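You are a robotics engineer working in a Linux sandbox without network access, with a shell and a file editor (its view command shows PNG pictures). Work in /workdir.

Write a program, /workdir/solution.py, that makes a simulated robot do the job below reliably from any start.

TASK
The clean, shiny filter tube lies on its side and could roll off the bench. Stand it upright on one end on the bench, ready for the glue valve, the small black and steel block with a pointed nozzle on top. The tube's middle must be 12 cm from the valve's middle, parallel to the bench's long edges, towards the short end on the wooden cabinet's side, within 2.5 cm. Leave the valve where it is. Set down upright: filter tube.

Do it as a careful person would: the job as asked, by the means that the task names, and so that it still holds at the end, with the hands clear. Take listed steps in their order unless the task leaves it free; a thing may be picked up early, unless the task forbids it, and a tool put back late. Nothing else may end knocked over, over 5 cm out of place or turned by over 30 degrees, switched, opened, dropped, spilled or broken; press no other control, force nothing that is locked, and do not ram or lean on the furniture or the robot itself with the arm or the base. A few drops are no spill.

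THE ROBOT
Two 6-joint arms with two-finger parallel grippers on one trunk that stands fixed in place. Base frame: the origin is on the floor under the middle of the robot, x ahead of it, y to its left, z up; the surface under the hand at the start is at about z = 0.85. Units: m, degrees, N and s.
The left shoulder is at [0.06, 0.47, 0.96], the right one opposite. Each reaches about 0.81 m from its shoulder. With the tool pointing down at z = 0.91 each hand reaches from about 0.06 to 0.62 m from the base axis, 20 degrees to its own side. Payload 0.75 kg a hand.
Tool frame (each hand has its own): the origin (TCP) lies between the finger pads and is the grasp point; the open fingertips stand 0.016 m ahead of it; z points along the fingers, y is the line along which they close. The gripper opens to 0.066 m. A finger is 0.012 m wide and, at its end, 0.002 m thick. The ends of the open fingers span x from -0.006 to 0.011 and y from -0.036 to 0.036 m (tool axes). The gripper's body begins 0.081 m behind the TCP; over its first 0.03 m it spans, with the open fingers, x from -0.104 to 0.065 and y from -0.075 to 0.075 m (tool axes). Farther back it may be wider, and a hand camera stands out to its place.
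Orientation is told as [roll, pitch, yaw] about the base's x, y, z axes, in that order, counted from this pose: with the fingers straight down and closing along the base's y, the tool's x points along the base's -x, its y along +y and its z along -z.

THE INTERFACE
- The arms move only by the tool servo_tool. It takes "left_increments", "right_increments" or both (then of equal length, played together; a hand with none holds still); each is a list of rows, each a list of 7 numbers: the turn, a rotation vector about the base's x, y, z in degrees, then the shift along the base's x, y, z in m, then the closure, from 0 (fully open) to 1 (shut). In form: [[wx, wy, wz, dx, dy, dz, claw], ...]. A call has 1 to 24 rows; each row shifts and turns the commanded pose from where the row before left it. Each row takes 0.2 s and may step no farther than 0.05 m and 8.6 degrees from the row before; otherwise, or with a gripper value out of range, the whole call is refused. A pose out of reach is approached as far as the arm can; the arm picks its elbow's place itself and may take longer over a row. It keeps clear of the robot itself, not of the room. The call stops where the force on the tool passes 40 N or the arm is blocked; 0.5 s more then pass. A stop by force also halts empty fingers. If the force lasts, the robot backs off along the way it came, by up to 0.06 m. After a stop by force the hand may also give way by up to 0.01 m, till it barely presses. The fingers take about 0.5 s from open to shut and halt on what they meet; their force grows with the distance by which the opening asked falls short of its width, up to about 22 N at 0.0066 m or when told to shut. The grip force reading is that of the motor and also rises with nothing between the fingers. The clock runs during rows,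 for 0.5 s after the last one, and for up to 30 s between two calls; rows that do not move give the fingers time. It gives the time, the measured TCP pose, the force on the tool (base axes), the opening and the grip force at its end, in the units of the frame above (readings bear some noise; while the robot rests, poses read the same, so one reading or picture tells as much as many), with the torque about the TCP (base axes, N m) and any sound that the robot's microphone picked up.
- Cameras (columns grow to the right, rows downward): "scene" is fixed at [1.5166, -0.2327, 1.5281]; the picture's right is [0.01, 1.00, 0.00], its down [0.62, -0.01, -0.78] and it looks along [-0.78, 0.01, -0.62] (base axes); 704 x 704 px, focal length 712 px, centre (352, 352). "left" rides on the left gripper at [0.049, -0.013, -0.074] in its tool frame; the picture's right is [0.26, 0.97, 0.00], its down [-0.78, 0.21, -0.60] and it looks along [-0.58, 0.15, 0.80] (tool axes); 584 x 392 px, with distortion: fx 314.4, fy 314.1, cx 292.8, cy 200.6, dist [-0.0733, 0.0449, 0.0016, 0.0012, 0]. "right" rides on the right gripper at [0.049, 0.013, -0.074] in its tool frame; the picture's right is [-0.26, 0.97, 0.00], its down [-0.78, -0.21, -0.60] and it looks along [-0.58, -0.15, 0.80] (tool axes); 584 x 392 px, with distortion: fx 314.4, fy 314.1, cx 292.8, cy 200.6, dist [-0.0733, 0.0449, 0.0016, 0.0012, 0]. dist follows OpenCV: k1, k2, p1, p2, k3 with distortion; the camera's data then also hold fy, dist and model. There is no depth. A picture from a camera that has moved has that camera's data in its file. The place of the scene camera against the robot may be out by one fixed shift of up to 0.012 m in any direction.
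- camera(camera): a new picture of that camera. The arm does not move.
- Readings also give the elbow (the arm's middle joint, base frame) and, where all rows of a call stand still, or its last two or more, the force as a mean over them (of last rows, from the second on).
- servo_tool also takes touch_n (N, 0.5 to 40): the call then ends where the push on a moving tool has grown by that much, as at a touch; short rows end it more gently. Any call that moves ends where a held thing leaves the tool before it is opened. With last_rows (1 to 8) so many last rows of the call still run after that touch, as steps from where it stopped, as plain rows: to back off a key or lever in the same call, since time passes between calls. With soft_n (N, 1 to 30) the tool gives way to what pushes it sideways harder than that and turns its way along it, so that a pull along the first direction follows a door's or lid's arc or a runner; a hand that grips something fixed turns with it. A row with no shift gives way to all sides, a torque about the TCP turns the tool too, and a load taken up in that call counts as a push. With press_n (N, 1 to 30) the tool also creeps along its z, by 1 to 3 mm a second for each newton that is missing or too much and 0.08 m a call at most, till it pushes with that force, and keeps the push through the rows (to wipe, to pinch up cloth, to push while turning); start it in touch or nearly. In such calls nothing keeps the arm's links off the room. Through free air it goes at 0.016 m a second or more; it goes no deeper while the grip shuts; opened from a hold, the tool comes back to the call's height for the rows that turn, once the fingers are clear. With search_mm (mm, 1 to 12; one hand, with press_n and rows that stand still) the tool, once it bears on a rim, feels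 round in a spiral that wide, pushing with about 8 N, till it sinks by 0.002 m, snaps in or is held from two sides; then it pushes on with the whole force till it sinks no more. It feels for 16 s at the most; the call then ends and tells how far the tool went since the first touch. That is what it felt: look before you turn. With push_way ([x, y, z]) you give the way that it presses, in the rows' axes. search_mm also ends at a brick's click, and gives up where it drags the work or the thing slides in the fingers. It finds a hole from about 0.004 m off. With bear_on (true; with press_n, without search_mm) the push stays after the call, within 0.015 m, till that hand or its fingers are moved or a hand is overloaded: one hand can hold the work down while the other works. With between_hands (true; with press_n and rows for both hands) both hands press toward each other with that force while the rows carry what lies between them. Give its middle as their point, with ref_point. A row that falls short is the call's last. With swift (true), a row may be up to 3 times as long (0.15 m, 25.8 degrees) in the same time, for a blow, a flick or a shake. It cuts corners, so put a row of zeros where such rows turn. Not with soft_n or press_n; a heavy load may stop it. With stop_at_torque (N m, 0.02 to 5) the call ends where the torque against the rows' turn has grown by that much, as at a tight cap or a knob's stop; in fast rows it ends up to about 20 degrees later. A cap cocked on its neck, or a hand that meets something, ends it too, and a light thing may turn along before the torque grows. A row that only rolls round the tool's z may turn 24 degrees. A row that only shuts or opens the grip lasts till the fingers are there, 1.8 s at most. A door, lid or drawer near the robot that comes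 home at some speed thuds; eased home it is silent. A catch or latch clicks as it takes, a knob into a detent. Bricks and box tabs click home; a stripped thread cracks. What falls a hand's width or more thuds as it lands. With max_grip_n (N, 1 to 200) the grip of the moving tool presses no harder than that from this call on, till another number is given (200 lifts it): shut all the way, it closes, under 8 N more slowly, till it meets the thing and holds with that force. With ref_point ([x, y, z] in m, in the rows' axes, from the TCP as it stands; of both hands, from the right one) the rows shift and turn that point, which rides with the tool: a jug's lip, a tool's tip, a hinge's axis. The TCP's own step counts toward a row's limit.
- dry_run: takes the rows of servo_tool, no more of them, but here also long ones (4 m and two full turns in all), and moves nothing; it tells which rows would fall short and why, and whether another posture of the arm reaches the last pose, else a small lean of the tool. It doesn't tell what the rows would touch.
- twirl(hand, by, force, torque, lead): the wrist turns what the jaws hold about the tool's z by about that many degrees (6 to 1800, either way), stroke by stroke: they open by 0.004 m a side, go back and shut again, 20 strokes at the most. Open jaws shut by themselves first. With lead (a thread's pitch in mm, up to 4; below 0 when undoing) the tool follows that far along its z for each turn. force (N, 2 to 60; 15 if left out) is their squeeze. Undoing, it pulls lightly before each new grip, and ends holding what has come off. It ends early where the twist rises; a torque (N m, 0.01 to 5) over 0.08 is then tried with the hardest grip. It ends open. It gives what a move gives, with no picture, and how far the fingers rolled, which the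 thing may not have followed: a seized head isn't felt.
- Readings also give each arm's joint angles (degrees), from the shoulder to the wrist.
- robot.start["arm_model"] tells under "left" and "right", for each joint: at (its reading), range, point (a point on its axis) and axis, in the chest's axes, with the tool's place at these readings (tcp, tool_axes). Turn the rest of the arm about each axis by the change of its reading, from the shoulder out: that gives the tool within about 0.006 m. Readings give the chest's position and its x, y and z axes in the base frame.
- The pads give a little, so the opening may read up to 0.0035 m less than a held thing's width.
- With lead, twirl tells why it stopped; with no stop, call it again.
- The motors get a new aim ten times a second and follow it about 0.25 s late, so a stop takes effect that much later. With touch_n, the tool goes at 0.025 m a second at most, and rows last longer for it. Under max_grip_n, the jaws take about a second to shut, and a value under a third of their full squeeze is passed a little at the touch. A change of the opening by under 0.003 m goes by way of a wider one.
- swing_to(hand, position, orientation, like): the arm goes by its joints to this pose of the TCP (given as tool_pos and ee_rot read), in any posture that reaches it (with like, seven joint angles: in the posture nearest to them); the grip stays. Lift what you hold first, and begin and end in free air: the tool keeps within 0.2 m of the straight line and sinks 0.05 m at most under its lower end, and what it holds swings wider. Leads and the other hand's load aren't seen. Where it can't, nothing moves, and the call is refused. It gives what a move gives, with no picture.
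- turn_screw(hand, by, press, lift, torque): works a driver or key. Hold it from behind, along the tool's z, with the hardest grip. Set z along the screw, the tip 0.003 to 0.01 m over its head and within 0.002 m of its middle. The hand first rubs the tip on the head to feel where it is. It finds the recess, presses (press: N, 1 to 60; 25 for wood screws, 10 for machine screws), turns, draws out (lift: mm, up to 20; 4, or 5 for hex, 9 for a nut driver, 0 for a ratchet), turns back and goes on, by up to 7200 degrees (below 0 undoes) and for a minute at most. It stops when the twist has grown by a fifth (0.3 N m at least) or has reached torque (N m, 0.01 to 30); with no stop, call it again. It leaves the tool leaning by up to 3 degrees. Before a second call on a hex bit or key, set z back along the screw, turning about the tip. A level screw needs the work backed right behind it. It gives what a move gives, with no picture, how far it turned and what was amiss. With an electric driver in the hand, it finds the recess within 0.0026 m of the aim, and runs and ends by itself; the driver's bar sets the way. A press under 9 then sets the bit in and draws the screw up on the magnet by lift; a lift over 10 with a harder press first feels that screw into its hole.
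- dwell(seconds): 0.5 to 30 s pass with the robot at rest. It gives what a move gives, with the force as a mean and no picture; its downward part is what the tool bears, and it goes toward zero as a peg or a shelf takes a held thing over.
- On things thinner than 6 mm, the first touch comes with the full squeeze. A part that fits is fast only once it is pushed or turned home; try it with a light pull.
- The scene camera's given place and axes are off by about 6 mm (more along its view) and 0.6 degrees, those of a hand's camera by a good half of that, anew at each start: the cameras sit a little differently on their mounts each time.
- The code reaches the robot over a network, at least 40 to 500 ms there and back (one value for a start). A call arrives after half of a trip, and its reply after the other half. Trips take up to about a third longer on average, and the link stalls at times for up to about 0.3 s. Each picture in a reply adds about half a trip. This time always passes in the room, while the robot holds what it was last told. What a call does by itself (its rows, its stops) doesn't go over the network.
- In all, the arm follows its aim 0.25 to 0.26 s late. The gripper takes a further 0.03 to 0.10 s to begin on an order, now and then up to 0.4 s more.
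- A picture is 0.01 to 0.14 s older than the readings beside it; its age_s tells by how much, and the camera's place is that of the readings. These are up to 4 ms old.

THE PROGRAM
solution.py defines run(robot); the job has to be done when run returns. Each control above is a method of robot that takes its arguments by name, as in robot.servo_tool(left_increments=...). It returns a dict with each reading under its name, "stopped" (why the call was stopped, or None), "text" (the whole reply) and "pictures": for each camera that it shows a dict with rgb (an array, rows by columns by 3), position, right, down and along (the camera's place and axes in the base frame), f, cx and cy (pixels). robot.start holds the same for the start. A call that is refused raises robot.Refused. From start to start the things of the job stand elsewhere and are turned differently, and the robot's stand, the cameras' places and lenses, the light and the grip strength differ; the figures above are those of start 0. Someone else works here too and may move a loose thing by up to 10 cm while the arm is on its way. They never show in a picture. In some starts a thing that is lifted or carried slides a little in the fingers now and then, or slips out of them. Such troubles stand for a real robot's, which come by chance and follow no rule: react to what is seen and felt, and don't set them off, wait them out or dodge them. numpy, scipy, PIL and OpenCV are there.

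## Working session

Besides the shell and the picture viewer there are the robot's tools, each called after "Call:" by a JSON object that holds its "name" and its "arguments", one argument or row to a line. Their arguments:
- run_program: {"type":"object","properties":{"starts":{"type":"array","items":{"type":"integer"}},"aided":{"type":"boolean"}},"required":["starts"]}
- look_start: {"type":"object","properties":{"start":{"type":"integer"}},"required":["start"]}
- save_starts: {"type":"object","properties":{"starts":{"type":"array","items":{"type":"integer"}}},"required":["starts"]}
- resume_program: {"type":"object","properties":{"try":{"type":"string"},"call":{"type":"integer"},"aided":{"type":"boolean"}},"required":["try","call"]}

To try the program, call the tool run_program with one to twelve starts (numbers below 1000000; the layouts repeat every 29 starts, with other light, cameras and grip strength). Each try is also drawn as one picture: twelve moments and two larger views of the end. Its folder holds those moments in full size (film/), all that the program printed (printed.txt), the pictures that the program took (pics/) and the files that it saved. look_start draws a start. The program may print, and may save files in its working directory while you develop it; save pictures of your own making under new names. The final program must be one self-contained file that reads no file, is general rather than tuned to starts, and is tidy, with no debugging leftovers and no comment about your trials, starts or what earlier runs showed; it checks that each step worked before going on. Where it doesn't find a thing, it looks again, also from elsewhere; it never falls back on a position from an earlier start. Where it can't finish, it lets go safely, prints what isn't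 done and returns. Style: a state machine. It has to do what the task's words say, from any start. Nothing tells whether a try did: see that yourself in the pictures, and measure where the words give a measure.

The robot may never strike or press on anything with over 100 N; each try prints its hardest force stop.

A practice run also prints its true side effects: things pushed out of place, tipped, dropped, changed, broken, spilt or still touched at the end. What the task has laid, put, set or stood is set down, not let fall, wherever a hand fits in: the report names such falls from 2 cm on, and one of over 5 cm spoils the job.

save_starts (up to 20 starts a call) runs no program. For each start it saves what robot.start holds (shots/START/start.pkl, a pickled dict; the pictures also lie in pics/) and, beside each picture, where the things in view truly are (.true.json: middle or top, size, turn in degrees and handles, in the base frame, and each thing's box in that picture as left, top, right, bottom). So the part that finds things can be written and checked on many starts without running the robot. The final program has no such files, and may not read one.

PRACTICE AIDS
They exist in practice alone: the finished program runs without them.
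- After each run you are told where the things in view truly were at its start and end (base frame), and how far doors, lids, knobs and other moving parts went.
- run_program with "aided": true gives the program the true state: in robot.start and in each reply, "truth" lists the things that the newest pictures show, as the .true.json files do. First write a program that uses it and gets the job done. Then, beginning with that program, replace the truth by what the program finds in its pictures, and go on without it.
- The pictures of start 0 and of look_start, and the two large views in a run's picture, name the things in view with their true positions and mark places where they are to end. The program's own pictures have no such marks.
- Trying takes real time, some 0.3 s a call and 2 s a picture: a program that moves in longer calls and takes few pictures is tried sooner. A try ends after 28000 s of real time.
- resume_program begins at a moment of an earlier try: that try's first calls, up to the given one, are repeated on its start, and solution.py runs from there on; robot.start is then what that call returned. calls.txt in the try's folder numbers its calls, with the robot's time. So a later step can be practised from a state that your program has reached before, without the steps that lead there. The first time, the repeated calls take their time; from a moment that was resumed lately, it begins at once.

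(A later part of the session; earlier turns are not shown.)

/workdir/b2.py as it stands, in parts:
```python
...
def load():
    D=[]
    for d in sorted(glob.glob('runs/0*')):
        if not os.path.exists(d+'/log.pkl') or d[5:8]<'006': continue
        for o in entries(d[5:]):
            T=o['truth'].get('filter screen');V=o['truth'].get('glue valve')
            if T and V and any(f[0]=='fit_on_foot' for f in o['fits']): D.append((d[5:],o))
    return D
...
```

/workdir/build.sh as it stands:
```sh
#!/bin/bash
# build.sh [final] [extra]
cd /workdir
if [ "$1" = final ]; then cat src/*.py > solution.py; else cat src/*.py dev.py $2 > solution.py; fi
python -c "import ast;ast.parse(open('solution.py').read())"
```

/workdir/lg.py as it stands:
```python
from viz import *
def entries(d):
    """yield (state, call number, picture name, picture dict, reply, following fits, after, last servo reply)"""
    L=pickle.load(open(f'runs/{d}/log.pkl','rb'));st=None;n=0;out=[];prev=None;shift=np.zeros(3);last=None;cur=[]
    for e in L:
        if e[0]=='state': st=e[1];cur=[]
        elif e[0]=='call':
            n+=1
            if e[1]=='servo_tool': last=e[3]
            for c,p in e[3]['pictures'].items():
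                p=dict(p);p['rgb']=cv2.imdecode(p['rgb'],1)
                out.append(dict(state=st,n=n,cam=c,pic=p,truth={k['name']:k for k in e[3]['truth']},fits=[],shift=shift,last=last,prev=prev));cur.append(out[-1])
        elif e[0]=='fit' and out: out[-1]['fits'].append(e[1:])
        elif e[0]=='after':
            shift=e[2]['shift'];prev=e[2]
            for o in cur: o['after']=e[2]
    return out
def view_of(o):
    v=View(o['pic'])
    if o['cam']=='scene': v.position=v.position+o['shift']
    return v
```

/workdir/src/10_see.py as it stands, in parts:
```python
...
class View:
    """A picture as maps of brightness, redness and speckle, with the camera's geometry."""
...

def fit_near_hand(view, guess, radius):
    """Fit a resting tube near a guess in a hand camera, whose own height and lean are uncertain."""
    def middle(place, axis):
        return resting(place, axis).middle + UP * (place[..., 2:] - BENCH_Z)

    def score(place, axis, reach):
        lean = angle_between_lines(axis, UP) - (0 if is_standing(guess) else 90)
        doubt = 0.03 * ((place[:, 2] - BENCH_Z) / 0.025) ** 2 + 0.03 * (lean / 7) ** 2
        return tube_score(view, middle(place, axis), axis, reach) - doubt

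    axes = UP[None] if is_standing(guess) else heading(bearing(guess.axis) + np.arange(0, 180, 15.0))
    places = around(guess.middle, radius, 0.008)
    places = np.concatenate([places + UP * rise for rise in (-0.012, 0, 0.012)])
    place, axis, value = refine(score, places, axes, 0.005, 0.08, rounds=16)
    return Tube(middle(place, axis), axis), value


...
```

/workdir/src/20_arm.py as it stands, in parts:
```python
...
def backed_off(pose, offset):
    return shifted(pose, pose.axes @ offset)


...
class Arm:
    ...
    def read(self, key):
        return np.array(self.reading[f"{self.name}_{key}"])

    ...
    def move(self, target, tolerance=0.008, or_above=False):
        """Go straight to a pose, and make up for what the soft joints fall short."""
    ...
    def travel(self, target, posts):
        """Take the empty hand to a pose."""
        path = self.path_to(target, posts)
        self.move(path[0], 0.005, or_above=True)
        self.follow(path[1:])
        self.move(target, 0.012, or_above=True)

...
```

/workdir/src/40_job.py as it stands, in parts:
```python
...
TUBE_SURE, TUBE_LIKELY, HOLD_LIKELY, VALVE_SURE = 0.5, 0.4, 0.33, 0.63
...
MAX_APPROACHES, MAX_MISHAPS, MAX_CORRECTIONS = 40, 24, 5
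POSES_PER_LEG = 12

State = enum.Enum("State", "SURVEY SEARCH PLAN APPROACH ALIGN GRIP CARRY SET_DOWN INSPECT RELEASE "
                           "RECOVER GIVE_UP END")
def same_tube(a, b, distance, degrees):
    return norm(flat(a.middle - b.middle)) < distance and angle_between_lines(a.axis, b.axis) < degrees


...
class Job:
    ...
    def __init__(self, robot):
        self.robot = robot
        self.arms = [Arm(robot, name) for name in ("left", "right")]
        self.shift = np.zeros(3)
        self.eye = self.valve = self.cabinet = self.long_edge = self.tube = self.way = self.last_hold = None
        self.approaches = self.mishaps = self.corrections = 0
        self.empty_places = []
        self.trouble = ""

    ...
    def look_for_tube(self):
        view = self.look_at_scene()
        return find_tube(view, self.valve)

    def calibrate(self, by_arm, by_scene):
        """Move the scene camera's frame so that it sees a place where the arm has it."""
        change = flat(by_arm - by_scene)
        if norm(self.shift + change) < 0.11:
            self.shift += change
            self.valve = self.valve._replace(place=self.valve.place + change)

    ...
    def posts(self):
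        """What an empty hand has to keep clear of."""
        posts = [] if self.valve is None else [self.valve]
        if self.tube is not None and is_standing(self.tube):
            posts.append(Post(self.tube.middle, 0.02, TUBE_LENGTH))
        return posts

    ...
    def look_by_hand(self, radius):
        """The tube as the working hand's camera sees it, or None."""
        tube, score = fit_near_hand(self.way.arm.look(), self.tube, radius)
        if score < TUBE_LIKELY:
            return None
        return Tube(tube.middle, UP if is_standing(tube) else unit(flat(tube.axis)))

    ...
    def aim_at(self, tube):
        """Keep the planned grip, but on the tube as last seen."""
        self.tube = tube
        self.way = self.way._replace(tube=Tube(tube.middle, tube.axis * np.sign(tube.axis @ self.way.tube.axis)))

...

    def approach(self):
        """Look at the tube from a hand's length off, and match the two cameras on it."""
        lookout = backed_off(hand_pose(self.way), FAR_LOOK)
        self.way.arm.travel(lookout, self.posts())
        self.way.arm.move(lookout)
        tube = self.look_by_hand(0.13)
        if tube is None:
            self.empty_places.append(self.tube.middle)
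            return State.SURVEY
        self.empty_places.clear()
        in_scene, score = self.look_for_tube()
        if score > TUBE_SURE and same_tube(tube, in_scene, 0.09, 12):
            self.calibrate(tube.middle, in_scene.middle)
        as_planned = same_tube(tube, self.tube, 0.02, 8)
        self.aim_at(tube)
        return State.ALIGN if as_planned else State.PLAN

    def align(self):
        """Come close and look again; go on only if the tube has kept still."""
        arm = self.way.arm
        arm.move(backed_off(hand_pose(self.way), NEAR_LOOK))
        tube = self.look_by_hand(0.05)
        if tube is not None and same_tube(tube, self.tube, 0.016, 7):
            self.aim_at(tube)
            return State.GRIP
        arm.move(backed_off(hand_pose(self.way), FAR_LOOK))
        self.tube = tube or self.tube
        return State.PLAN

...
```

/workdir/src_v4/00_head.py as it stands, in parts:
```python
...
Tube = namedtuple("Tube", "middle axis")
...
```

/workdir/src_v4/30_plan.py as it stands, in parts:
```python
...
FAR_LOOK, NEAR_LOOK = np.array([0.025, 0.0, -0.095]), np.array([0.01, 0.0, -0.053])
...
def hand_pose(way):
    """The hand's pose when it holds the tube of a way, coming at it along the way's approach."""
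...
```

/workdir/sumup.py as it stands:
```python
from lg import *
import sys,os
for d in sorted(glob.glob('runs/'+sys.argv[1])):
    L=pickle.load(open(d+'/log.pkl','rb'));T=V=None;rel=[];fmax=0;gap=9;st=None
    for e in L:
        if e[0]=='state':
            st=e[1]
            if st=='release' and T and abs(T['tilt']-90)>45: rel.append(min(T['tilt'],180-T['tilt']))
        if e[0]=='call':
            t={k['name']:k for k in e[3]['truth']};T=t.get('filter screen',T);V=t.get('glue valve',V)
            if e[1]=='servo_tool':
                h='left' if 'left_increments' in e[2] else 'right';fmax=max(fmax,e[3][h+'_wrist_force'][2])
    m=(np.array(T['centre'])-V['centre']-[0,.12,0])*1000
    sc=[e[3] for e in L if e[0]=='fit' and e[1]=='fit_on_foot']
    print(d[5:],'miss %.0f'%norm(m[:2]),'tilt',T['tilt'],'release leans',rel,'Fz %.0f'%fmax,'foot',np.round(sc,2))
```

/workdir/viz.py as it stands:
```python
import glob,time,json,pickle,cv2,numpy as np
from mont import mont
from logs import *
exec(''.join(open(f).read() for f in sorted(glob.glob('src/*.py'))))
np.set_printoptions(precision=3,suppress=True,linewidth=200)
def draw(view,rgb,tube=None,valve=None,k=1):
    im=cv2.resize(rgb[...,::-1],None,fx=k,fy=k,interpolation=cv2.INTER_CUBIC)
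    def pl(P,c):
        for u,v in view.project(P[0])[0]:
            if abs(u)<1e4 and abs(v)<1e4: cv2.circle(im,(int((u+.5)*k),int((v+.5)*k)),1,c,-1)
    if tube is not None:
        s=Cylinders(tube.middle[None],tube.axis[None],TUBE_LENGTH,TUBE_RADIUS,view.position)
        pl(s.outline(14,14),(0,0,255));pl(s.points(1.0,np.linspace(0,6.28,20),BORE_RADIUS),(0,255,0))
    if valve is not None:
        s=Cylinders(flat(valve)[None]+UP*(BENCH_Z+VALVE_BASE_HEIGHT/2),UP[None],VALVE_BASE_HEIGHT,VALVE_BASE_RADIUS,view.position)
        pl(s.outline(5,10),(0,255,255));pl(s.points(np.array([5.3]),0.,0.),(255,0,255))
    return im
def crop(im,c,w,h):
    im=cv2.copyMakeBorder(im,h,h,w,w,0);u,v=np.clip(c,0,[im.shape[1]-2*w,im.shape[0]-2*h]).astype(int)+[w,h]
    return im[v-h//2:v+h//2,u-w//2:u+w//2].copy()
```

```bash
cd /workdir; python sumup.py '025*'; python show.py 025_start318 025_start323 | cut -c1-300 | grep -v "^  ALIGN\|^  RECOVER"; python show.py 025_start312 | cut -c1-260 | head -8
```

```text
025_start312 miss 1 tilt 0 release leans [0] Fz 18 foot [0.9  0.83]
025_start313 miss 11 tilt 0 release leans [5] Fz 18 foot [0.56 0.64]
025_start314 miss 4 tilt 0 release leans [1] Fz 15 foot [0.78 0.83]
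025_start315 miss 4 tilt 0 release leans [3] Fz 17 foot [0.71 0.72]
025_start316 miss 7 tilt 0 release leans [2] Fz 16 foot [0.74 0.67]
025_start317 miss 8 tilt 0 release leans [5] Fz 12 foot [0.79 0.81]
025_start318 miss 3 tilt 0 release leans [3] Fz 18 foot [0.74 0.79 0.77]
025_start319 miss 6 tilt 0 release leans [3] Fz 15 foot [0.62 0.67]
025_start320 miss 9 tilt 0 release leans [1] Fz 15 foot [0.76 0.69]
025_start321 miss 7 tilt 0 release leans [3] Fz 16 foot [0.73 0.68]
025_start322 miss 11 tilt 0 release leans [1] Fz 16 foot [0.73 0.68]
025_start323 miss 7 tilt 0 release leans [1] Fz 14 foot [0.71 0.76]
runs/025_start318
  SURVEY T(443 120 14) y0 t90 valve (623 -203) 0.93; _tube (450 110 14) yaw-0 tilt0 0.93;
  PLAN left c4.6 th60 (450 110 14) yaw-0 tilt0 az0
  APPROACH T(443 120 14) y0 t90 _hand (462 121 8) yaw-4 tilt3 0.82; T(443 120 14) y0 t90 valve (621 -202) 0.93; _tube (450 110 14) yaw-0 tilt0 0.94; shift(12 11)
  GRIP 28.4/2 27.6/4 25.9/6 22.3/5 20.6/11 20.7/14 | #18 t26 p(437 121 21) w27.8 T(444 120 16) y0 t90
  CARRY T(444 120 39) y1 t90 H(s63 a17 p8 0.69) T(379 57 54) y18 t92 H(s58 a14 p9 0.68) left c4.3 th60 (390 60 14) yaw15 tilt0 az0 | #23 t31 p(373 55 60) w27.8 T(379 57 54) y18 t92
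  SET_DOWN 57.8/2 56.0/4 53.0/4 48.3/6 44.0/3 40.6/5 36.2/6 32.5/6 28.6/5 24.0/5 20.8/6 20.8/11 20.7/14 | #37 t43 p(374 53 21) w27.7 T(379 56 15) y18 t90
  RELEASE | #44 t55 p(233 370 241) w65.7 T(379 56 14) y18 t90
  SURVEY T(379 56 14) y18 t90 valve (633 -191) 0.93; _tube (398 57 14) yaw18 tilt0 0.91;
  PLAN right c1.1 th60 (398 57 14) yaw18 tilt0 az0
  APPROACH T(379 56 14) y18 t90 _hand (400 62 17) yaw21 tilt5 0.81; T(379 56 14) y18 t90 valve (633 -191) 0.93; _tube (398 57 14) yaw18 tilt0 0.93; shift(14 17)
  GRIP 33.6/1 32.2/4 30.8/6 27.4/6 23.5/6 23.4/10 23.2/18 | #61 t73 p(379 54 23) w27.8 T(381 51 14) y18 t90
  CARRY T(380 51 28) y18 t89 H(s62 a9 p6 0.72) T(483 23 78) y70 t88 H(s60 a9 p11 0.45) T(578 -33 84) y-12 t47 H(s59 a26 p7 0.62) T(639 -73 92) y21 t8 H(s59 a27 p6 0.55) right c1.1 th60 (636 -65 57) lean0 az5 | #70 t85 p(632 -63 101) w27.8 T(639 -73 92) y21 t8
  SET_DOWN 99.7/4 97.7/4 95.7/6 91.5/6 86.6/5 81.5/5 78.9/5 73.2/4 70.2/4 67.7/6 67.6/8 67.7/9 | #83 t96 p(634 -61 67) w27.8 T(641 -72 58) y20 t6
  INSPECT T(641 -72 58) y21 t6 H(s61 a8 p6 0.70) T(641 -72 58) y20 t6 valve (634 -186) 0.92; _foot (664 -67 58) lean5 0.74; shift(-10 24)
  CARRY T(641 -73 76) y20 t6 H(s61 a8 p6 0.67) T(573 -65 59) y-71 t68 H(s60 a8 p8 0.72) T(506 -34 46) y43 t89 H(s60 a8 p6 0.72) right c4.5 th63 (510 -30 14) yaw45 tilt0 az0 | #93 t108 p(502 -33 49) w27.7 T(506 -34 46) y43 t89
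  SET_DOWN 46.3/-2 45.7/-1 45.6/-0 46.2/1 44.7/1 44.0/4 40.5/2 39.8/4 37.8/4 35.1/5 33.9/4 31.2/6 26.8/6 22.8/6 19.5/6 16.9/6 16.4/8 16.3/10 16.1/12 | #113 t125 p(504 -32 16) w27.8 T(509 -34 14) y43 t90
  RELEASE | #119 t135 p(234 -368 241) w66.3 T(509 -34 14) y43 t90
  SURVEY T(509 -34 14) y43 t90 valve (611 -179) 0.93; _tube (505 -21 14) yaw42 tilt0 0.84;
  PLAN right c1.1 th60 (505 -21 14) yaw42 tilt0 az0
  APPROACH T(509 -34 14) y43 t90 _hand (525 -26 4) yaw45 tilt1 0.85; T(509 -34 14) y43 t90 valve (610 -179) 0.92; _tube (505 -21 14) yaw42 tilt0 0.85; shift(9 18)
  GRIP 21.7/2 19.6/4 18.3/5 17.1/9 17.2/12 17.0/15 | #136 t154 p(508 -43 16) w27.7 T(517 -43 15) y43 t90
  CARRY T(512 -40 42) y44 t90 H(s59 a11 p4 0.78) T(589 -62 107) y-43 t60 H(s59 a11 p7 0.79) T(633 -76 88) y14 t4 H(s59 a11 p5 0.75) right c1.0 th60 (630 -65 57) lean0 az5 | #143 t163 p(627 -66 100) w27.7 T(633 -76 88) y14 t4
  SET_DOWN 99.8/6 95.4/4 91.7/5 87.4/4 84.3/5 79.3/5 76.2/4 73.1/6 70.2/6 70.3/8 70.2/6 70.3/9 | #156 t174 p(628 -63 69) w27.7 T(634 -74 57) y15 t2
  INSPECT T(634 -74 57) y15 t2 H(s57 a10 p3 0.80) T(634 -74 57) y15 t2 valve (630 -185) 0.92; _foot (653 -66 58) lean3 0.79; shift(-11 21)
  CARRY T(637 -74 86) y15 t3 H(s56 a10 p4 0.76) T(613 -73 85) y15 t2 H(s57 a11 p3 0.77) right c1.3 th58 (610 -62 57) lean0 az7 | #164 t179 p(607 -63 97) w27.7 T(613 -73 85) y15 t2
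  SET_DOWN 96.9/-2 93.2/-2 93.1/-1 93.1/-0 93.0/2 91.0/2 90.9/3 91.2/4 89.6/4 83.7/5 82.1/5 78.5/5 72.4/3 70.2/5 70.2/6 70.0/8 69.8/10 | #182 t194 p(607 -60 69) w27.7 T(613 -72 58) y16 t3
  INSPECT T(613 -72 58) y16 t3 H(s57 a10 p5 0.77) T(613 -73 58) y16 t3 valve (609 -182) 0.93; _foot (612 -63 58) lean2 0.77; shift(-11 21)
  RELEASE | #192 t210 p(232 -371 246) w65.7 T(614 -70 57) y16 t0
  SURVEY T(614 -70 57) y16 t0 valve (610 -182) 0.93; _tube (612 -60 57) lean0 0.85;
runs/025_start323
  SURVEY T(493 70 14) y0 t90 valve (612 -216) 0.85; _tube (500 64 14) yaw-2 tilt0 0.81;
  PLAN left c4.5 th52 (500 64 14) yaw-2 tilt0 az0
  APPROACH T(493 70 14) y0 t90 _hand (509 69 14) yaw-1 tilt3 0.83; T(493 70 14) y0 t90 valve (612 -216) 0.84; _tube (500 64 14) yaw-2 tilt-0 0.79; shift(9 4)
  PLAN left c4.3 th52 (539 39 34) yaw-3 tilt-0 az0
  APPROACH T(577 13 15) y34 t90 _hand (586 9 16) yaw33 tilt2 0.81; T(577 13 15) y34 t90 valve (621 -212) 0.84; _tube (592 10 14) yaw35 tilt0 0.67; shift(3 3)
  PLAN right c2.0 th52 (586 9 16) yaw33 tilt0 az0
  APPROACH T(577 13 15) y34 t90 _hand (593 24 11) yaw34 tilt3 0.86; T(577 13 15) y34 t90 valve (614 -212) 0.83; _tube (587 8 14) yaw33 tilt0 0.67; shift(9 20)
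  GRIP 35.7/4 33.1/6 28.1/5 24.0/5 21.0/7 18.9/11 18.7/10 18.8/12 | #31 t48 p(572 12 19) w27.5 T(576 13 15) y34 t90
  CARRY T(572 5 15) y33 t90 H(s38 a3 p22 0.47) !!the tube slid in the fingers right c0.6 th38 (620 -76 57) lean0 az5 | #34 t50 p(567 4 42) w28.4 T(570 5 38) y37 t90
  CARRY STOP stopped in row 1 (right hand): the held thing left the tool; the commanded pose is now the measured one !!the right arm was stopped: stopped in row 1 (right hand): the held thing left the tool; the commanded pose is now the measured one right c1.2 th38 (620 -76 57) lean0 az5 | #35 t52 p
  SURVEY T(589 -20 15) y33 t90 valve (620 -196) 0.83; _tube (605 -8 14) yaw34 tilt0 0.65;
  PLAN right c2.2 th52 (605 -8 14) yaw34 tilt0 az0
  APPROACH T(589 -20 15) y33 t90 _hand (604 -10 12) yaw32 tilt3 0.82; T(589 -20 15) y33 t90 valve (620 -196) 0.83; _tube (604 -8 14) yaw34 tilt0 0.65; shift(9 17)
  GRIP 32.9/4 30.6/6 28.1/6 25.4/5 21.7/5 18.8/8 18.7/13 18.5/14 18.4/13 | #57 t78 p(583 -21 19) w27.6 T(588 -20 15) y33 t90
  CARRY T(590 -19 42) y34 t91 H(s49 a17 p6 0.66) T(604 -43 70) y88 t68 H(s54 a15 p6 0.80) T(618 -70 99) y-29 t16 H(s54 a14 p4 0.74) T(622 -82 99) y-19 t2 H(s54 a15 p5 0.80) right c0.6 th52 (621 -79 57) lean0 az5 | #67 t92 p(618 -81 105) w27.4 T(622 -82 99) y-19 t2
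  SET_DOWN 104.7/0 103.2/0 100.6/0 100.7/0 98.8/1 96.7/2 94.1/3 94.3/4 92.0/3 89.6/3 87.1/5 85.1/5 81.8/4 78.6/6 74.2/6 70.6/5 66.9/5 63.7/6 63.7/7 63.4/9 63.1/11 | #89 t115 p(618 -81 63) w27.4 T(623 -83 57) y-20 t1
  INSPECT T(623 -83 57) y-20 t1 H(s55 a15 p4 0.87) T(623 -83 57) y-20 t1 valve (619 -197) 0.82; _foot (644 -74 58) lean3 0.71; shift(-13 10)
  CARRY T(625 -81 89) y-20 t1 H(s54 a14 p4 0.79) T(597 -86 100) y-31 t1 H(s54 a14 p5 0.80) right c0.2 th53 (598 -84 57) lean0 az-4 | #96 t122 p(593 -84 106) w27.4 T(597 -86 100) y-31 t1
  SET_DOWN 108.0/-0 109.2/2 107.2/2 105.0/2 105.6/4 103.4/4 101.7/5 97.4/6 95.8/6 92.9/6 88.6/6 84.7/5 80.1/4 76.0/6 71.7/4 68.2/5 64.2/4 64.3/6 63.9/9 63.8/10 | #117 t144 p(595 -83 64) w27.4 T(599 -85 57) y-31 t1
  INSPECT T(599 -85 57) y-31 t1 H(s56 a15 p5 0.80) T(599 -85 57) y-31 t1 valve (598 -205) 0.83; _foot (598 -85 58) lean4 0.76; shift(-13 10)
  RELEASE | #127 t161 p(231 -371 245) w65.9 T(600 -85 57) y-31 t0
  SURVEY T(600 -85 57) y-31 t0 valve (599 -206) 0.84; _tube (596 -81 57) lean0 0.75;
runs/025_start312
  SURVEY T(443 170 14) y0 t90 valve (601 -218) 0.74; _tube (435 187 14) yaw0 tilt0 0.73;
  PLAN left c4.6 th52 (435 187 14) yaw0 tilt0 az0
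  APPROACH T(443 170 14) y0 t90 _hand (462 137 22) yaw-2 tilt0 0.39; shift(0 0)
  SURVEY T(443 170 14) y0 t90 valve (601 -218) 0.74; _tube (436 188 14) yaw0 tilt0 0.74;
  PLAN left c4.5 th52 (436 188 14) yaw0 tilt0 az0
  APPROACH T(443 170 14) y0 t90 _hand (470 136 12) yaw-2 tilt-4 0.43; T(443 170 14) y0 t90 valve (601 -218) 0.75; _tube (436 189 14) yaw-1 tilt0 0.74; shift(35 -54)
  PLAN left c4.5 th52 (470 136 12) yaw-2 tilt-0 az0
```

```bash
cd /workdir; cat > g6.py <<'E'
from lg import *
import sys
ims=[]
for o in entries(sys.argv[1]):
    f=[x for x in o['fits'] if x[0]=='fit_near_hand']
    if not f: continue
    im=draw(View(o['pic']),o['pic']['rgb'],Tube(*f[0][1]))
    cv2.putText(im,'%d %.2f'%(o['n'],f[0][2]),(3,385),0,.9,(0,255,255),2);ims.append(im)
sel=[ims[int(i)] for i in sys.argv[2:]]
while len(sel)%2: sel.append(sel[0]*0)
cv2.imwrite('v/i.png',np.vstack([np.hstack(sel[i:i+2]) for i in range(0,len(sel),2)]))
print(len(ims))
E
python g6.py 025_start312 0 1 2 3; python - <<'E'
import glob,pickle,numpy as np
S=[]
for d in sorted(glob.glob('/workdir/runs/01[5-9]*')+glob.glob('/workdir/runs/02*')):
    try:L=pickle.load(open(d+'/log.pkl','rb'))
    except Exception: continue
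    for e in L:
        if e[0]=='state': st=e[1]
        if e[0]=='fit' and e[1]=='fit_near_hand': S.append((e[3],d[14:],st))
S.sort();print(len(S),np.percentile([s[0] for s in S],[1,5,10,50]));print([(round(a,2),b,c[:4]) for a,b,c in S[:24]])
E
```

```text
7
455 [0.56059067 0.66716458 0.71676246 0.82758891]
[(0.39, '025_start312', 'appr'), (0.43, '025_start312', 'appr'), (0.48, '021_start220', 'alig'), (0.51, '023_start226', 'appr'), (0.55, '018_start2', 'appr'), (0.57, '022_start208', 'appr'), (0.59, '021_start213', 'appr'), (0.6, '019_start205', 'appr'), (0.61, '021_start220', 'appr'), (0.61, '018_start220', 'alig'), (0.61, '023_start219', 'appr'), (0.62, '018_start220', 'alig'), (0.63, '022_start220', 'appr'), (0.63, '019_start8', 'appr'), (0.63, '018_start211', 'alig'), (0.64, '022_start219', 'alig'), (0.64, '024_start311', 'appr'), (0.64, '018_start2', 'alig'), (0.65, '024_start310', 'alig'), (0.65, '020_start237', 'appr'), (0.66, '023_start219', 'alig'), (0.67, '022_start206', 'alig'), (0.67, '016_start206', 'alig'), (0.67, '018_start2', 'appr')]
```

View /workdir/v/i.png

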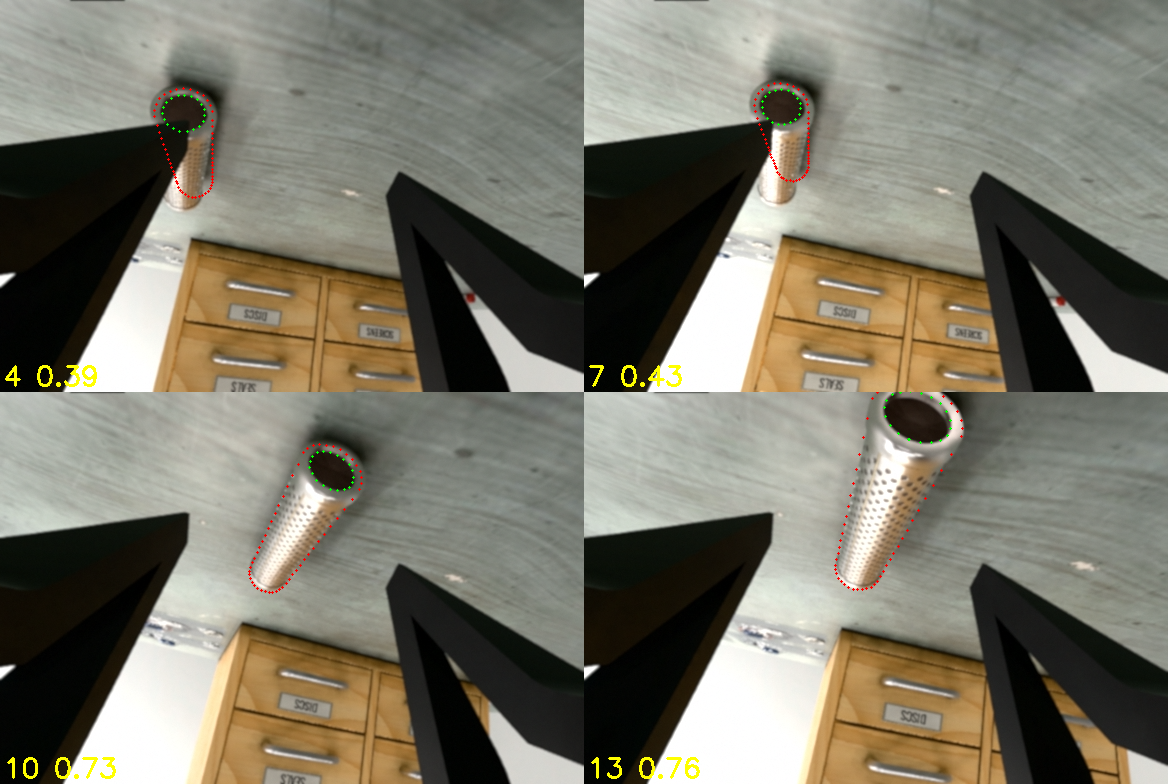

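```bash
cd /workdir; python - <<'E'
p='src/40_job.py';s=open(p).read()
old=s[s.index("    def approach(self):"):s.index("    def align(self):")]
new='''    def approach(self):
        """Look at the tube from a hand's length off, and match the two cameras on it.

        A finger may hide the tube, so a look that fails is followed by looks from farther off and aside.
        """
        arm, lookout_number = self.way.arm, self.blind_looks % len(LOOKOUTS)
        self.blind_looks += 1
        lookout = backed_off(hand_pose(self.way), LOOKOUTS[lookout_number])
        arm.travel(lookout, self.posts())
        arm.move(lookout)
        tube = self.look_by_hand(0.13)
        if tube is None:
            self.empty_places.append(self.tube.middle)
            return State.SURVEY
        self.blind_looks, self.empty_places = 0, []
        in_scene, score = self.look_for_tube()
        if score > TUBE_SURE and same_tube(tube, in_scene, 0.09, 12):
            self.calibrate(tube.middle, in_scene.middle)
        as_planned = lookout_number == 0 and same_tube(tube, self.tube, 0.02, 8)
        self.aim_at(tube)
        return State.ALIGN if as_planned else State.PLAN

'''
s=s.replace(old,new)
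s=s.replace("self.approaches = self.mishaps = self.corrections = 0","self.approaches = self.blind_looks = self.mishaps = self.corrections = 0")
s=s.replace("POSES_PER_LEG = 12\n","POSES_PER_LEG = 12\nLOOKOUTS = (FAR_LOOK, 2 * FAR_LOOK + (0, 0.03, 0), 2 * FAR_LOOK - (0, 0.03, 0))\n")
open(p,'w').write(s)
E
cat > tw_blind.py <<'E'


def TWEAK(job):
    # the first look at each newly lying tube fails; in every other start the second too
    n = 1 + int(job.robot.start['left_tool_pos'][0] * 1e4) % 2
    look, left, rel = job.look_by_hand, [n], job.release
    def g(radius):
        r = look(radius)
        if radius > 0.1 and left[0]:
            left[0] -= 1
            return None
        return r
    def h():
        left[0] = n
        return rel()
    job.look_by_hand, job.release = g, h
E
./build.sh dev tw_blind.py
```

```text
(no output)
```

Call:
{"name": "run_program", "arguments": {
  "starts": [312,301,309,316,323,311],
  "aided": true
}}

```text
start 312: the program ran to its end; ended at 183 s after 151 calls; force stops 0; side effects: none; picture: runs/026_start312/film.png
truly, at the start (base frame, m): filter screen middle [0.443, 0.17, 0.864], turned -90.0 degrees; bench middle top [0.8, -0.08, 0.85], turned -90.0 degrees; glue valve nozzle middle [0.606, -0.232, 0.935], turned -90.0 degrees; glue valve middle [0.606, -0.231, 0.886], turned -90.0 degrees
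truly, at the end (base frame, m): filter screen middle [0.608, -0.11, 0.907], turned 55.0 degrees; bench middle top [0.8, -0.08, 0.85], turned -90.0 degrees; parts scale tare button middle [0.524, -0.55, 0.869], slid to -0.0 (shut 0.0, open 0.002); glue valve nozzle middle [0.606, -0.232, 0.935], turned -90.0 degrees
truly, parts that move: parts scale tare button slides from 0 (shut) to 2 (open) mm: -0 at the start, -0 to -0 on the way, -0 at the end; discs drawer slides from 0 (shut) to 190 (open) mm: 0 at the start, 0 to 0 on the way, 0 at the end; needle case lid turns from 0 (shut) to 170 (open) degrees: -0 at the start, -0 to -0 on the way, -0 at the end; needle case lid turns from 0 (shut) to 170 (open) degrees: -0 at the start, -0 to -0 on the way, -0 at the end; needle case lid turns from 0 (shut) to 170 (open) degrees: -0 at the start, -0 to -0 on the way, -0 at the end; nozzle case lid turns from 0 (shut) to 170 (open) degrees: -0 at the start, -0 to -0 on the way, -0 at the end; nozzle case lid turns from 0 (shut) to 170 (open) degrees: -0 at the start, -0 to -0 on the way, -0 at the end; nozzle case lid turns from 0 (shut) to 170 (open) degrees: -0 at the start, -0 to -0 on the way, -0 at the end
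Done: the filter tube stands 4 mm from its place beside the valve.
surv plan appr surv plan appr surv plan appr plan appr alig plan appr plan appr alig grip carr set_ rele surv plan appr surv plan appr surv plan appr plan appr alig grip carr set_ insp carr set_ insp rele surv

start 301: the program ran to its end; ended at 168 s after 132 calls; force stops 0; side effects: none; picture: runs/026_start301/film.png
truly, at the start (base frame, m): filter screen middle [0.443, 0.12, 0.864], turned -90.0 degrees; bench middle top [0.8, -0.13, 0.85], turned -90.0 degrees; glue valve nozzle middle [0.615, -0.241, 0.935], turned -90.0 degrees; glue valve middle [0.615, -0.24, 0.886], turned -90.0 degrees
truly, at the end (base frame, m): filter screen middle [0.615, -0.124, 0.907], turned 105.0 degrees; bench middle top [0.8, -0.13, 0.85], turned -90.0 degrees; parts scale tare button middle [0.524, -0.6, 0.869], slid to -0.0 (shut 0.0, open 0.002); glue valve nozzle middle [0.615, -0.241, 0.935], turned -90.0 degrees
truly, parts that move: parts scale tare button slides from 0 (shut) to 2 (open) mm: -0 at the start, -0 to -0 on the way, -0 at the end; discs drawer slides from 0 (shut) to 190 (open) mm: 0 at the start, 0 to 0 on the way, 0 at the end; seals drawer slides from 0 (shut) to 190 (open) mm: 0 at the start, 0 to 0 on the way, 0 at the end; needle case lid turns from 0 (shut) to 170 (open) degrees: -0 at the start, -0 to -0 on the way, -0 at the end; needle case lid turns from 0 (shut) to 170 (open) degrees: -0 at the start, -0 to -0 on the way, -0 at the end; needle case lid turns from 0 (shut) to 170 (open) degrees: -0 at the start, -0 to -0 on the way, -0 at the end; needle case lid turns from 0 (shut) to 170 (open) degrees: -0 at the start, -0 to -0 on the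 way, -0 at the end; nozzle case lid turns from 0 (shut) to 170 (open) degrees: -0 at the start, -0 to -0 on the way, -0 at the end
Done: the filter tube stands 1 mm from its place beside the valve.
surv plan appr surv plan appr plan appr alig grip carr set_ rele surv plan appr surv plan appr plan appr alig grip carr set_ insp carr set_ insp rele surv

start 309: the program ran to its end; ended at 119 s after 85 calls; force stops 0; side effects: none; picture: runs/026_start309/film.png
truly, at the start (base frame, m): filter screen middle [0.443, 0.07, 0.864], turned -90.0 degrees; bench middle top [0.8, -0.18, 0.85], turned -90.0 degrees; glue valve nozzle middle [0.485, -0.222, 0.935], turned -90.0 degrees; glue valve middle [0.485, -0.221, 0.886], turned -90.0 degrees
truly, at the end (base frame, m): filter screen middle [0.487, -0.108, 0.907], turned 29.0 degrees; bench middle top [0.8, -0.18, 0.85], turned -90.0 degrees; glue valve nozzle middle [0.485, -0.222, 0.935], turned -90.0 degrees; glue valve middle [0.485, -0.221, 0.886], turned -90.0 degrees
truly, parts that move: discs drawer slides from 0 (shut) to 190 (open) mm: 0 at the start, 0 to 0 on the way, 0 at the end; seals drawer slides from 0 (shut) to 190 (open) mm: 0 at the start, 0 to 0 on the way, 0 at the end; needle case lid turns from 0 (shut) to 170 (open) degrees: -0 at the start, -0 to -0 on the way, -0 at the end; needles drawer slides from 0 (shut) to 190 (open) mm: 0 at the start, 0 to 0 on the way, 0 at the end; needle case lid turns from 0 (shut) to 170 (open) degrees: -0 at the start, -0 to -0 on the way, -0 at the end; needle case lid turns from 0 (shut) to 170 (open) degrees: -0 at the start, -0 to -0 on the way, -0 at the end; needle case lid turns from 0 (shut) to 170 (open) degrees: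 -0 at the start, -0 to -0 on the way, -0 at the end; nozzle case lid turns from 0 (shut) to 170 (open) degrees: -0 at the start, -0 to -0 on the way, -0 at the end
Done: the filter tube stands 4 mm from its place beside the valve.
surv plan appr surv plan appr surv plan appr plan appr alig grip carr set_ insp carr set_ insp rele surv

start 316: the program ran to its end; ended at 89 s after 86 calls; force stops 0; side effects: none; picture: runs/026_start316/film.png
truly, at the start (base frame, m): filter screen middle [0.443, 0.02, 0.864], turned -90.0 degrees; bench middle top [0.8, -0.23, 0.85], turned -90.0 degrees; glue valve nozzle middle [0.502, -0.136, 0.935], turned -90.0 degrees; glue valve middle [0.502, -0.135, 0.886], turned -90.0 degrees
truly, at the end (base frame, m): filter screen middle [0.505, -0.024, 0.907], turned 21.0 degrees; bench middle top [0.8, -0.23, 0.85], turned -90.0 degrees; glue valve nozzle middle [0.502, -0.136, 0.935], turned -90.0 degrees; glue valve middle [0.502, -0.135, 0.886], turned -90.0 degrees
truly, parts that move: discs drawer slides from 0 (shut) to 190 (open) mm: 0 at the start, 0 to 0 on the way, 0 at the end; seals drawer slides from 0 (shut) to 190 (open) mm: 0 at the start, 0 to 0 on the way, 0 at the end; needle case lid turns from 0 (shut) to 170 (open) degrees: -0 at the start, -0 to -0 on the way, -0 at the end; needle case lid turns from 0 (shut) to 170 (open) degrees: -0 at the start, -0 to -0 on the way, -0 at the end; needle case lid turns from 0 (shut) to 170 (open) degrees: -0 at the start, -0 to -0 on the way, -0 at the end; nozzle case lid turns from 0 (shut) to 170 (open) degrees: -0 at the start, -0 to -0 on the way, -0 at the end; needle case lid turns from 0 (shut) to 170 (open) degrees: -0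 at the start, -0 to -0 on the way, -0 at the end
Done: the filter tube stands 4 mm from its place beside the valve.
surv plan appr surv plan appr plan appr alig grip carr set_ insp carr set_ insp rele surv

start 323: the program ran to its end; ended at 186 s after 143 calls; force stops 0; side effects: none; picture: runs/026_start323/film.png
truly, at the start (base frame, m): filter screen middle [0.493, 0.07, 0.864], turned -90.0 degrees; bench middle top [0.85, -0.18, 0.85], turned -90.0 degrees; glue valve nozzle middle [0.603, -0.212, 0.935], turned -90.0 degrees; glue valve middle [0.603, -0.211, 0.886], turned -90.0 degrees
truly, at the end (base frame, m): filter screen middle [0.603, -0.085, 0.907], turned 98.0 degrees; bench middle top [0.85, -0.18, 0.85], turned -90.0 degrees; glue valve nozzle middle [0.603, -0.212, 0.935], turned -90.0 degrees
truly, parts that move: discs drawer slides from 0 (shut) to 190 (open) mm: 0 at the start, 0 to 0 on the way, 0 at the end; seals drawer slides from 0 (shut) to 190 (open) mm: 0 at the start, 0 to 0 on the way, 0 at the end; needle case lid turns from 0 (shut) to 170 (open) degrees: -0 at the start, -0 to -0 on the way, -0 at the end; needle case lid turns from 0 (shut) to 170 (open) degrees: -0 at the start, -0 to -0 on the way, -0 at the end; needle case lid turns from 0 (shut) to 170 (open) degrees: -0 at the start, -0 to -0 on the way, -0 at the end; nozzle case lid turns from 0 (shut) to 170 (open) degrees: -0 at the start, -0 to -0 on the way, -0 at the end; needle case lid turns from 0 (shut) to 170 (open) degrees: -0 at the start, -0 to -0 on the way, -0 at the end
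Done: the filter tube stands 5 mm from its place beside the valve.
surv plan appr surv plan appr plan appr alig grip carr set_ rele surv plan appr surv plan appr plan appr alig grip carr set_ insp carr set_ insp rele surv

start 311: the program ran to its end; ended at 115 s after 87 calls; force stops 0; side effects: none; picture: runs/026_start311/film.png
truly, at the start (base frame, m): filter screen middle [0.443, 0.17, 0.864], turned -90.0 degrees; bench middle top [0.8, -0.08, 0.85], turned -90.0 degrees; glue valve nozzle middle [0.471, -0.047, 0.935], turned -90.0 degrees; glue valve middle [0.471, -0.046, 0.886], turned -90.0 degrees
truly, at the end (base frame, m): filter screen middle [0.471, 0.073, 0.907], turned 86.0 degrees; bench middle top [0.8, -0.08, 0.85], turned -90.0 degrees; parts scale tare button middle [0.524, -0.55, 0.869], slid to -0.0 (shut 0.0, open 0.002); glue valve nozzle middle [0.471, -0.047, 0.935], turned -90.0 degrees
truly, parts that move: parts scale tare button slides from 0 (shut) to 2 (open) mm: -0 at the start, -0 to -0 on the way, -0 at the end; discs drawer slides from 0 (shut) to 190 (open) mm: 0 at the start, 0 to 0 on the way, 0 at the end; seals drawer slides from 0 (shut) to 190 (open) mm: 0 at the start, 0 to 0 on the way, 0 at the end; needle case lid turns from 0 (shut) to 170 (open) degrees: -0 at the start, -0 to -0 on the way, -0 at the end; needles drawer slides from 0 (shut) to 190 (open) mm: 0 at the start, 0 to 0 on the way, 0 at the end; needle case lid turns from 0 (shut) to 170 (open) degrees: -0 at the start, -0 to -0 on the way, -0 at the end; needle case lid turns from 0 (shut) to 170 (open) degrees: -0 at the start, -0 to -0 on the way, -0 at the end; nozzle case lid turns from 0 (shut) to 170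 (open) degrees: -0 at the start, -0 to -0 on the way, -0 at the end
Done: the filter tube stands 2 mm from its place beside the valve.
surv plan appr surv plan appr plan appr alig grip carr set_ insp carr set_ insp rele surv
```

```bash
cd /workdir; python sumup.py '026*'; python show.py '026*' | grep -o "APPROACH T([0-9 -]*)\|_hand ([0-9 -]*) yaw[-0-9]* tilt[-0-9]* [0-9.]*" | grep -A1 APPROACH | grep _hand | awk '{printf "%s ", $NF}'; echo; cp -r src src_v5; ./build.sh final; awk 'length>120' solution.py; python -m pyflakes solution.py 2>&1 | head; grep -n "truth\|TWEAK\|pickle\|open(" solution.py; python - <<'E'
import ast,re
src=open('/workdir/solution.py').read();t=ast.parse(src)
names=set()
for n in ast.walk(t):
    if isinstance(n,(ast.FunctionDef,ast.ClassDef)): names.add(n.name)
for n in t.body:
    if isinstance(n,ast.Assign):
        for x in ast.walk(n.targets[0]):
            if isinstance(x,ast.Name): names.add(x.id)
print('used once:',[n for n in names if len(re.findall(r'\b'+n+r'\b',src))<2])
E
```

```text
026_start301 miss 4 tilt 0 release leans [2] Fz 18 foot [0.84 0.85]
026_start309 miss 7 tilt 0 release leans [2] Fz 16 foot [0.73 0.7 ]
026_start311 miss 1 tilt 0 release leans [0] Fz 14 foot [0.81 0.84]
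026_start312 miss 2 tilt 0 release leans [2] Fz 15 foot [0.83 0.87]
026_start316 miss 9 tilt 0 release leans [3] Fz 14 foot [0.77 0.71]
026_start323 miss 6 tilt 0 release leans [2] Fz 16 foot [0.79 0.76]
0.82 0.82 0.84 0.79 0.86 0.79 0.73 0.63 0.61 0.68 0.83 0.88 0.83 0.64 0.61 0.60 0.78 0.76 0.75 0.90 0.90 0.87 0.90 0.75 0.80 0.83 0.85 0.88 0.90 0.82 0.80 0.82 
python3.13: No module named pyflakes
used once: ['give_up', 'set_down', 'align', 'recover', 'survey', 'release', 'plan', 'carry', 'inspect']
```

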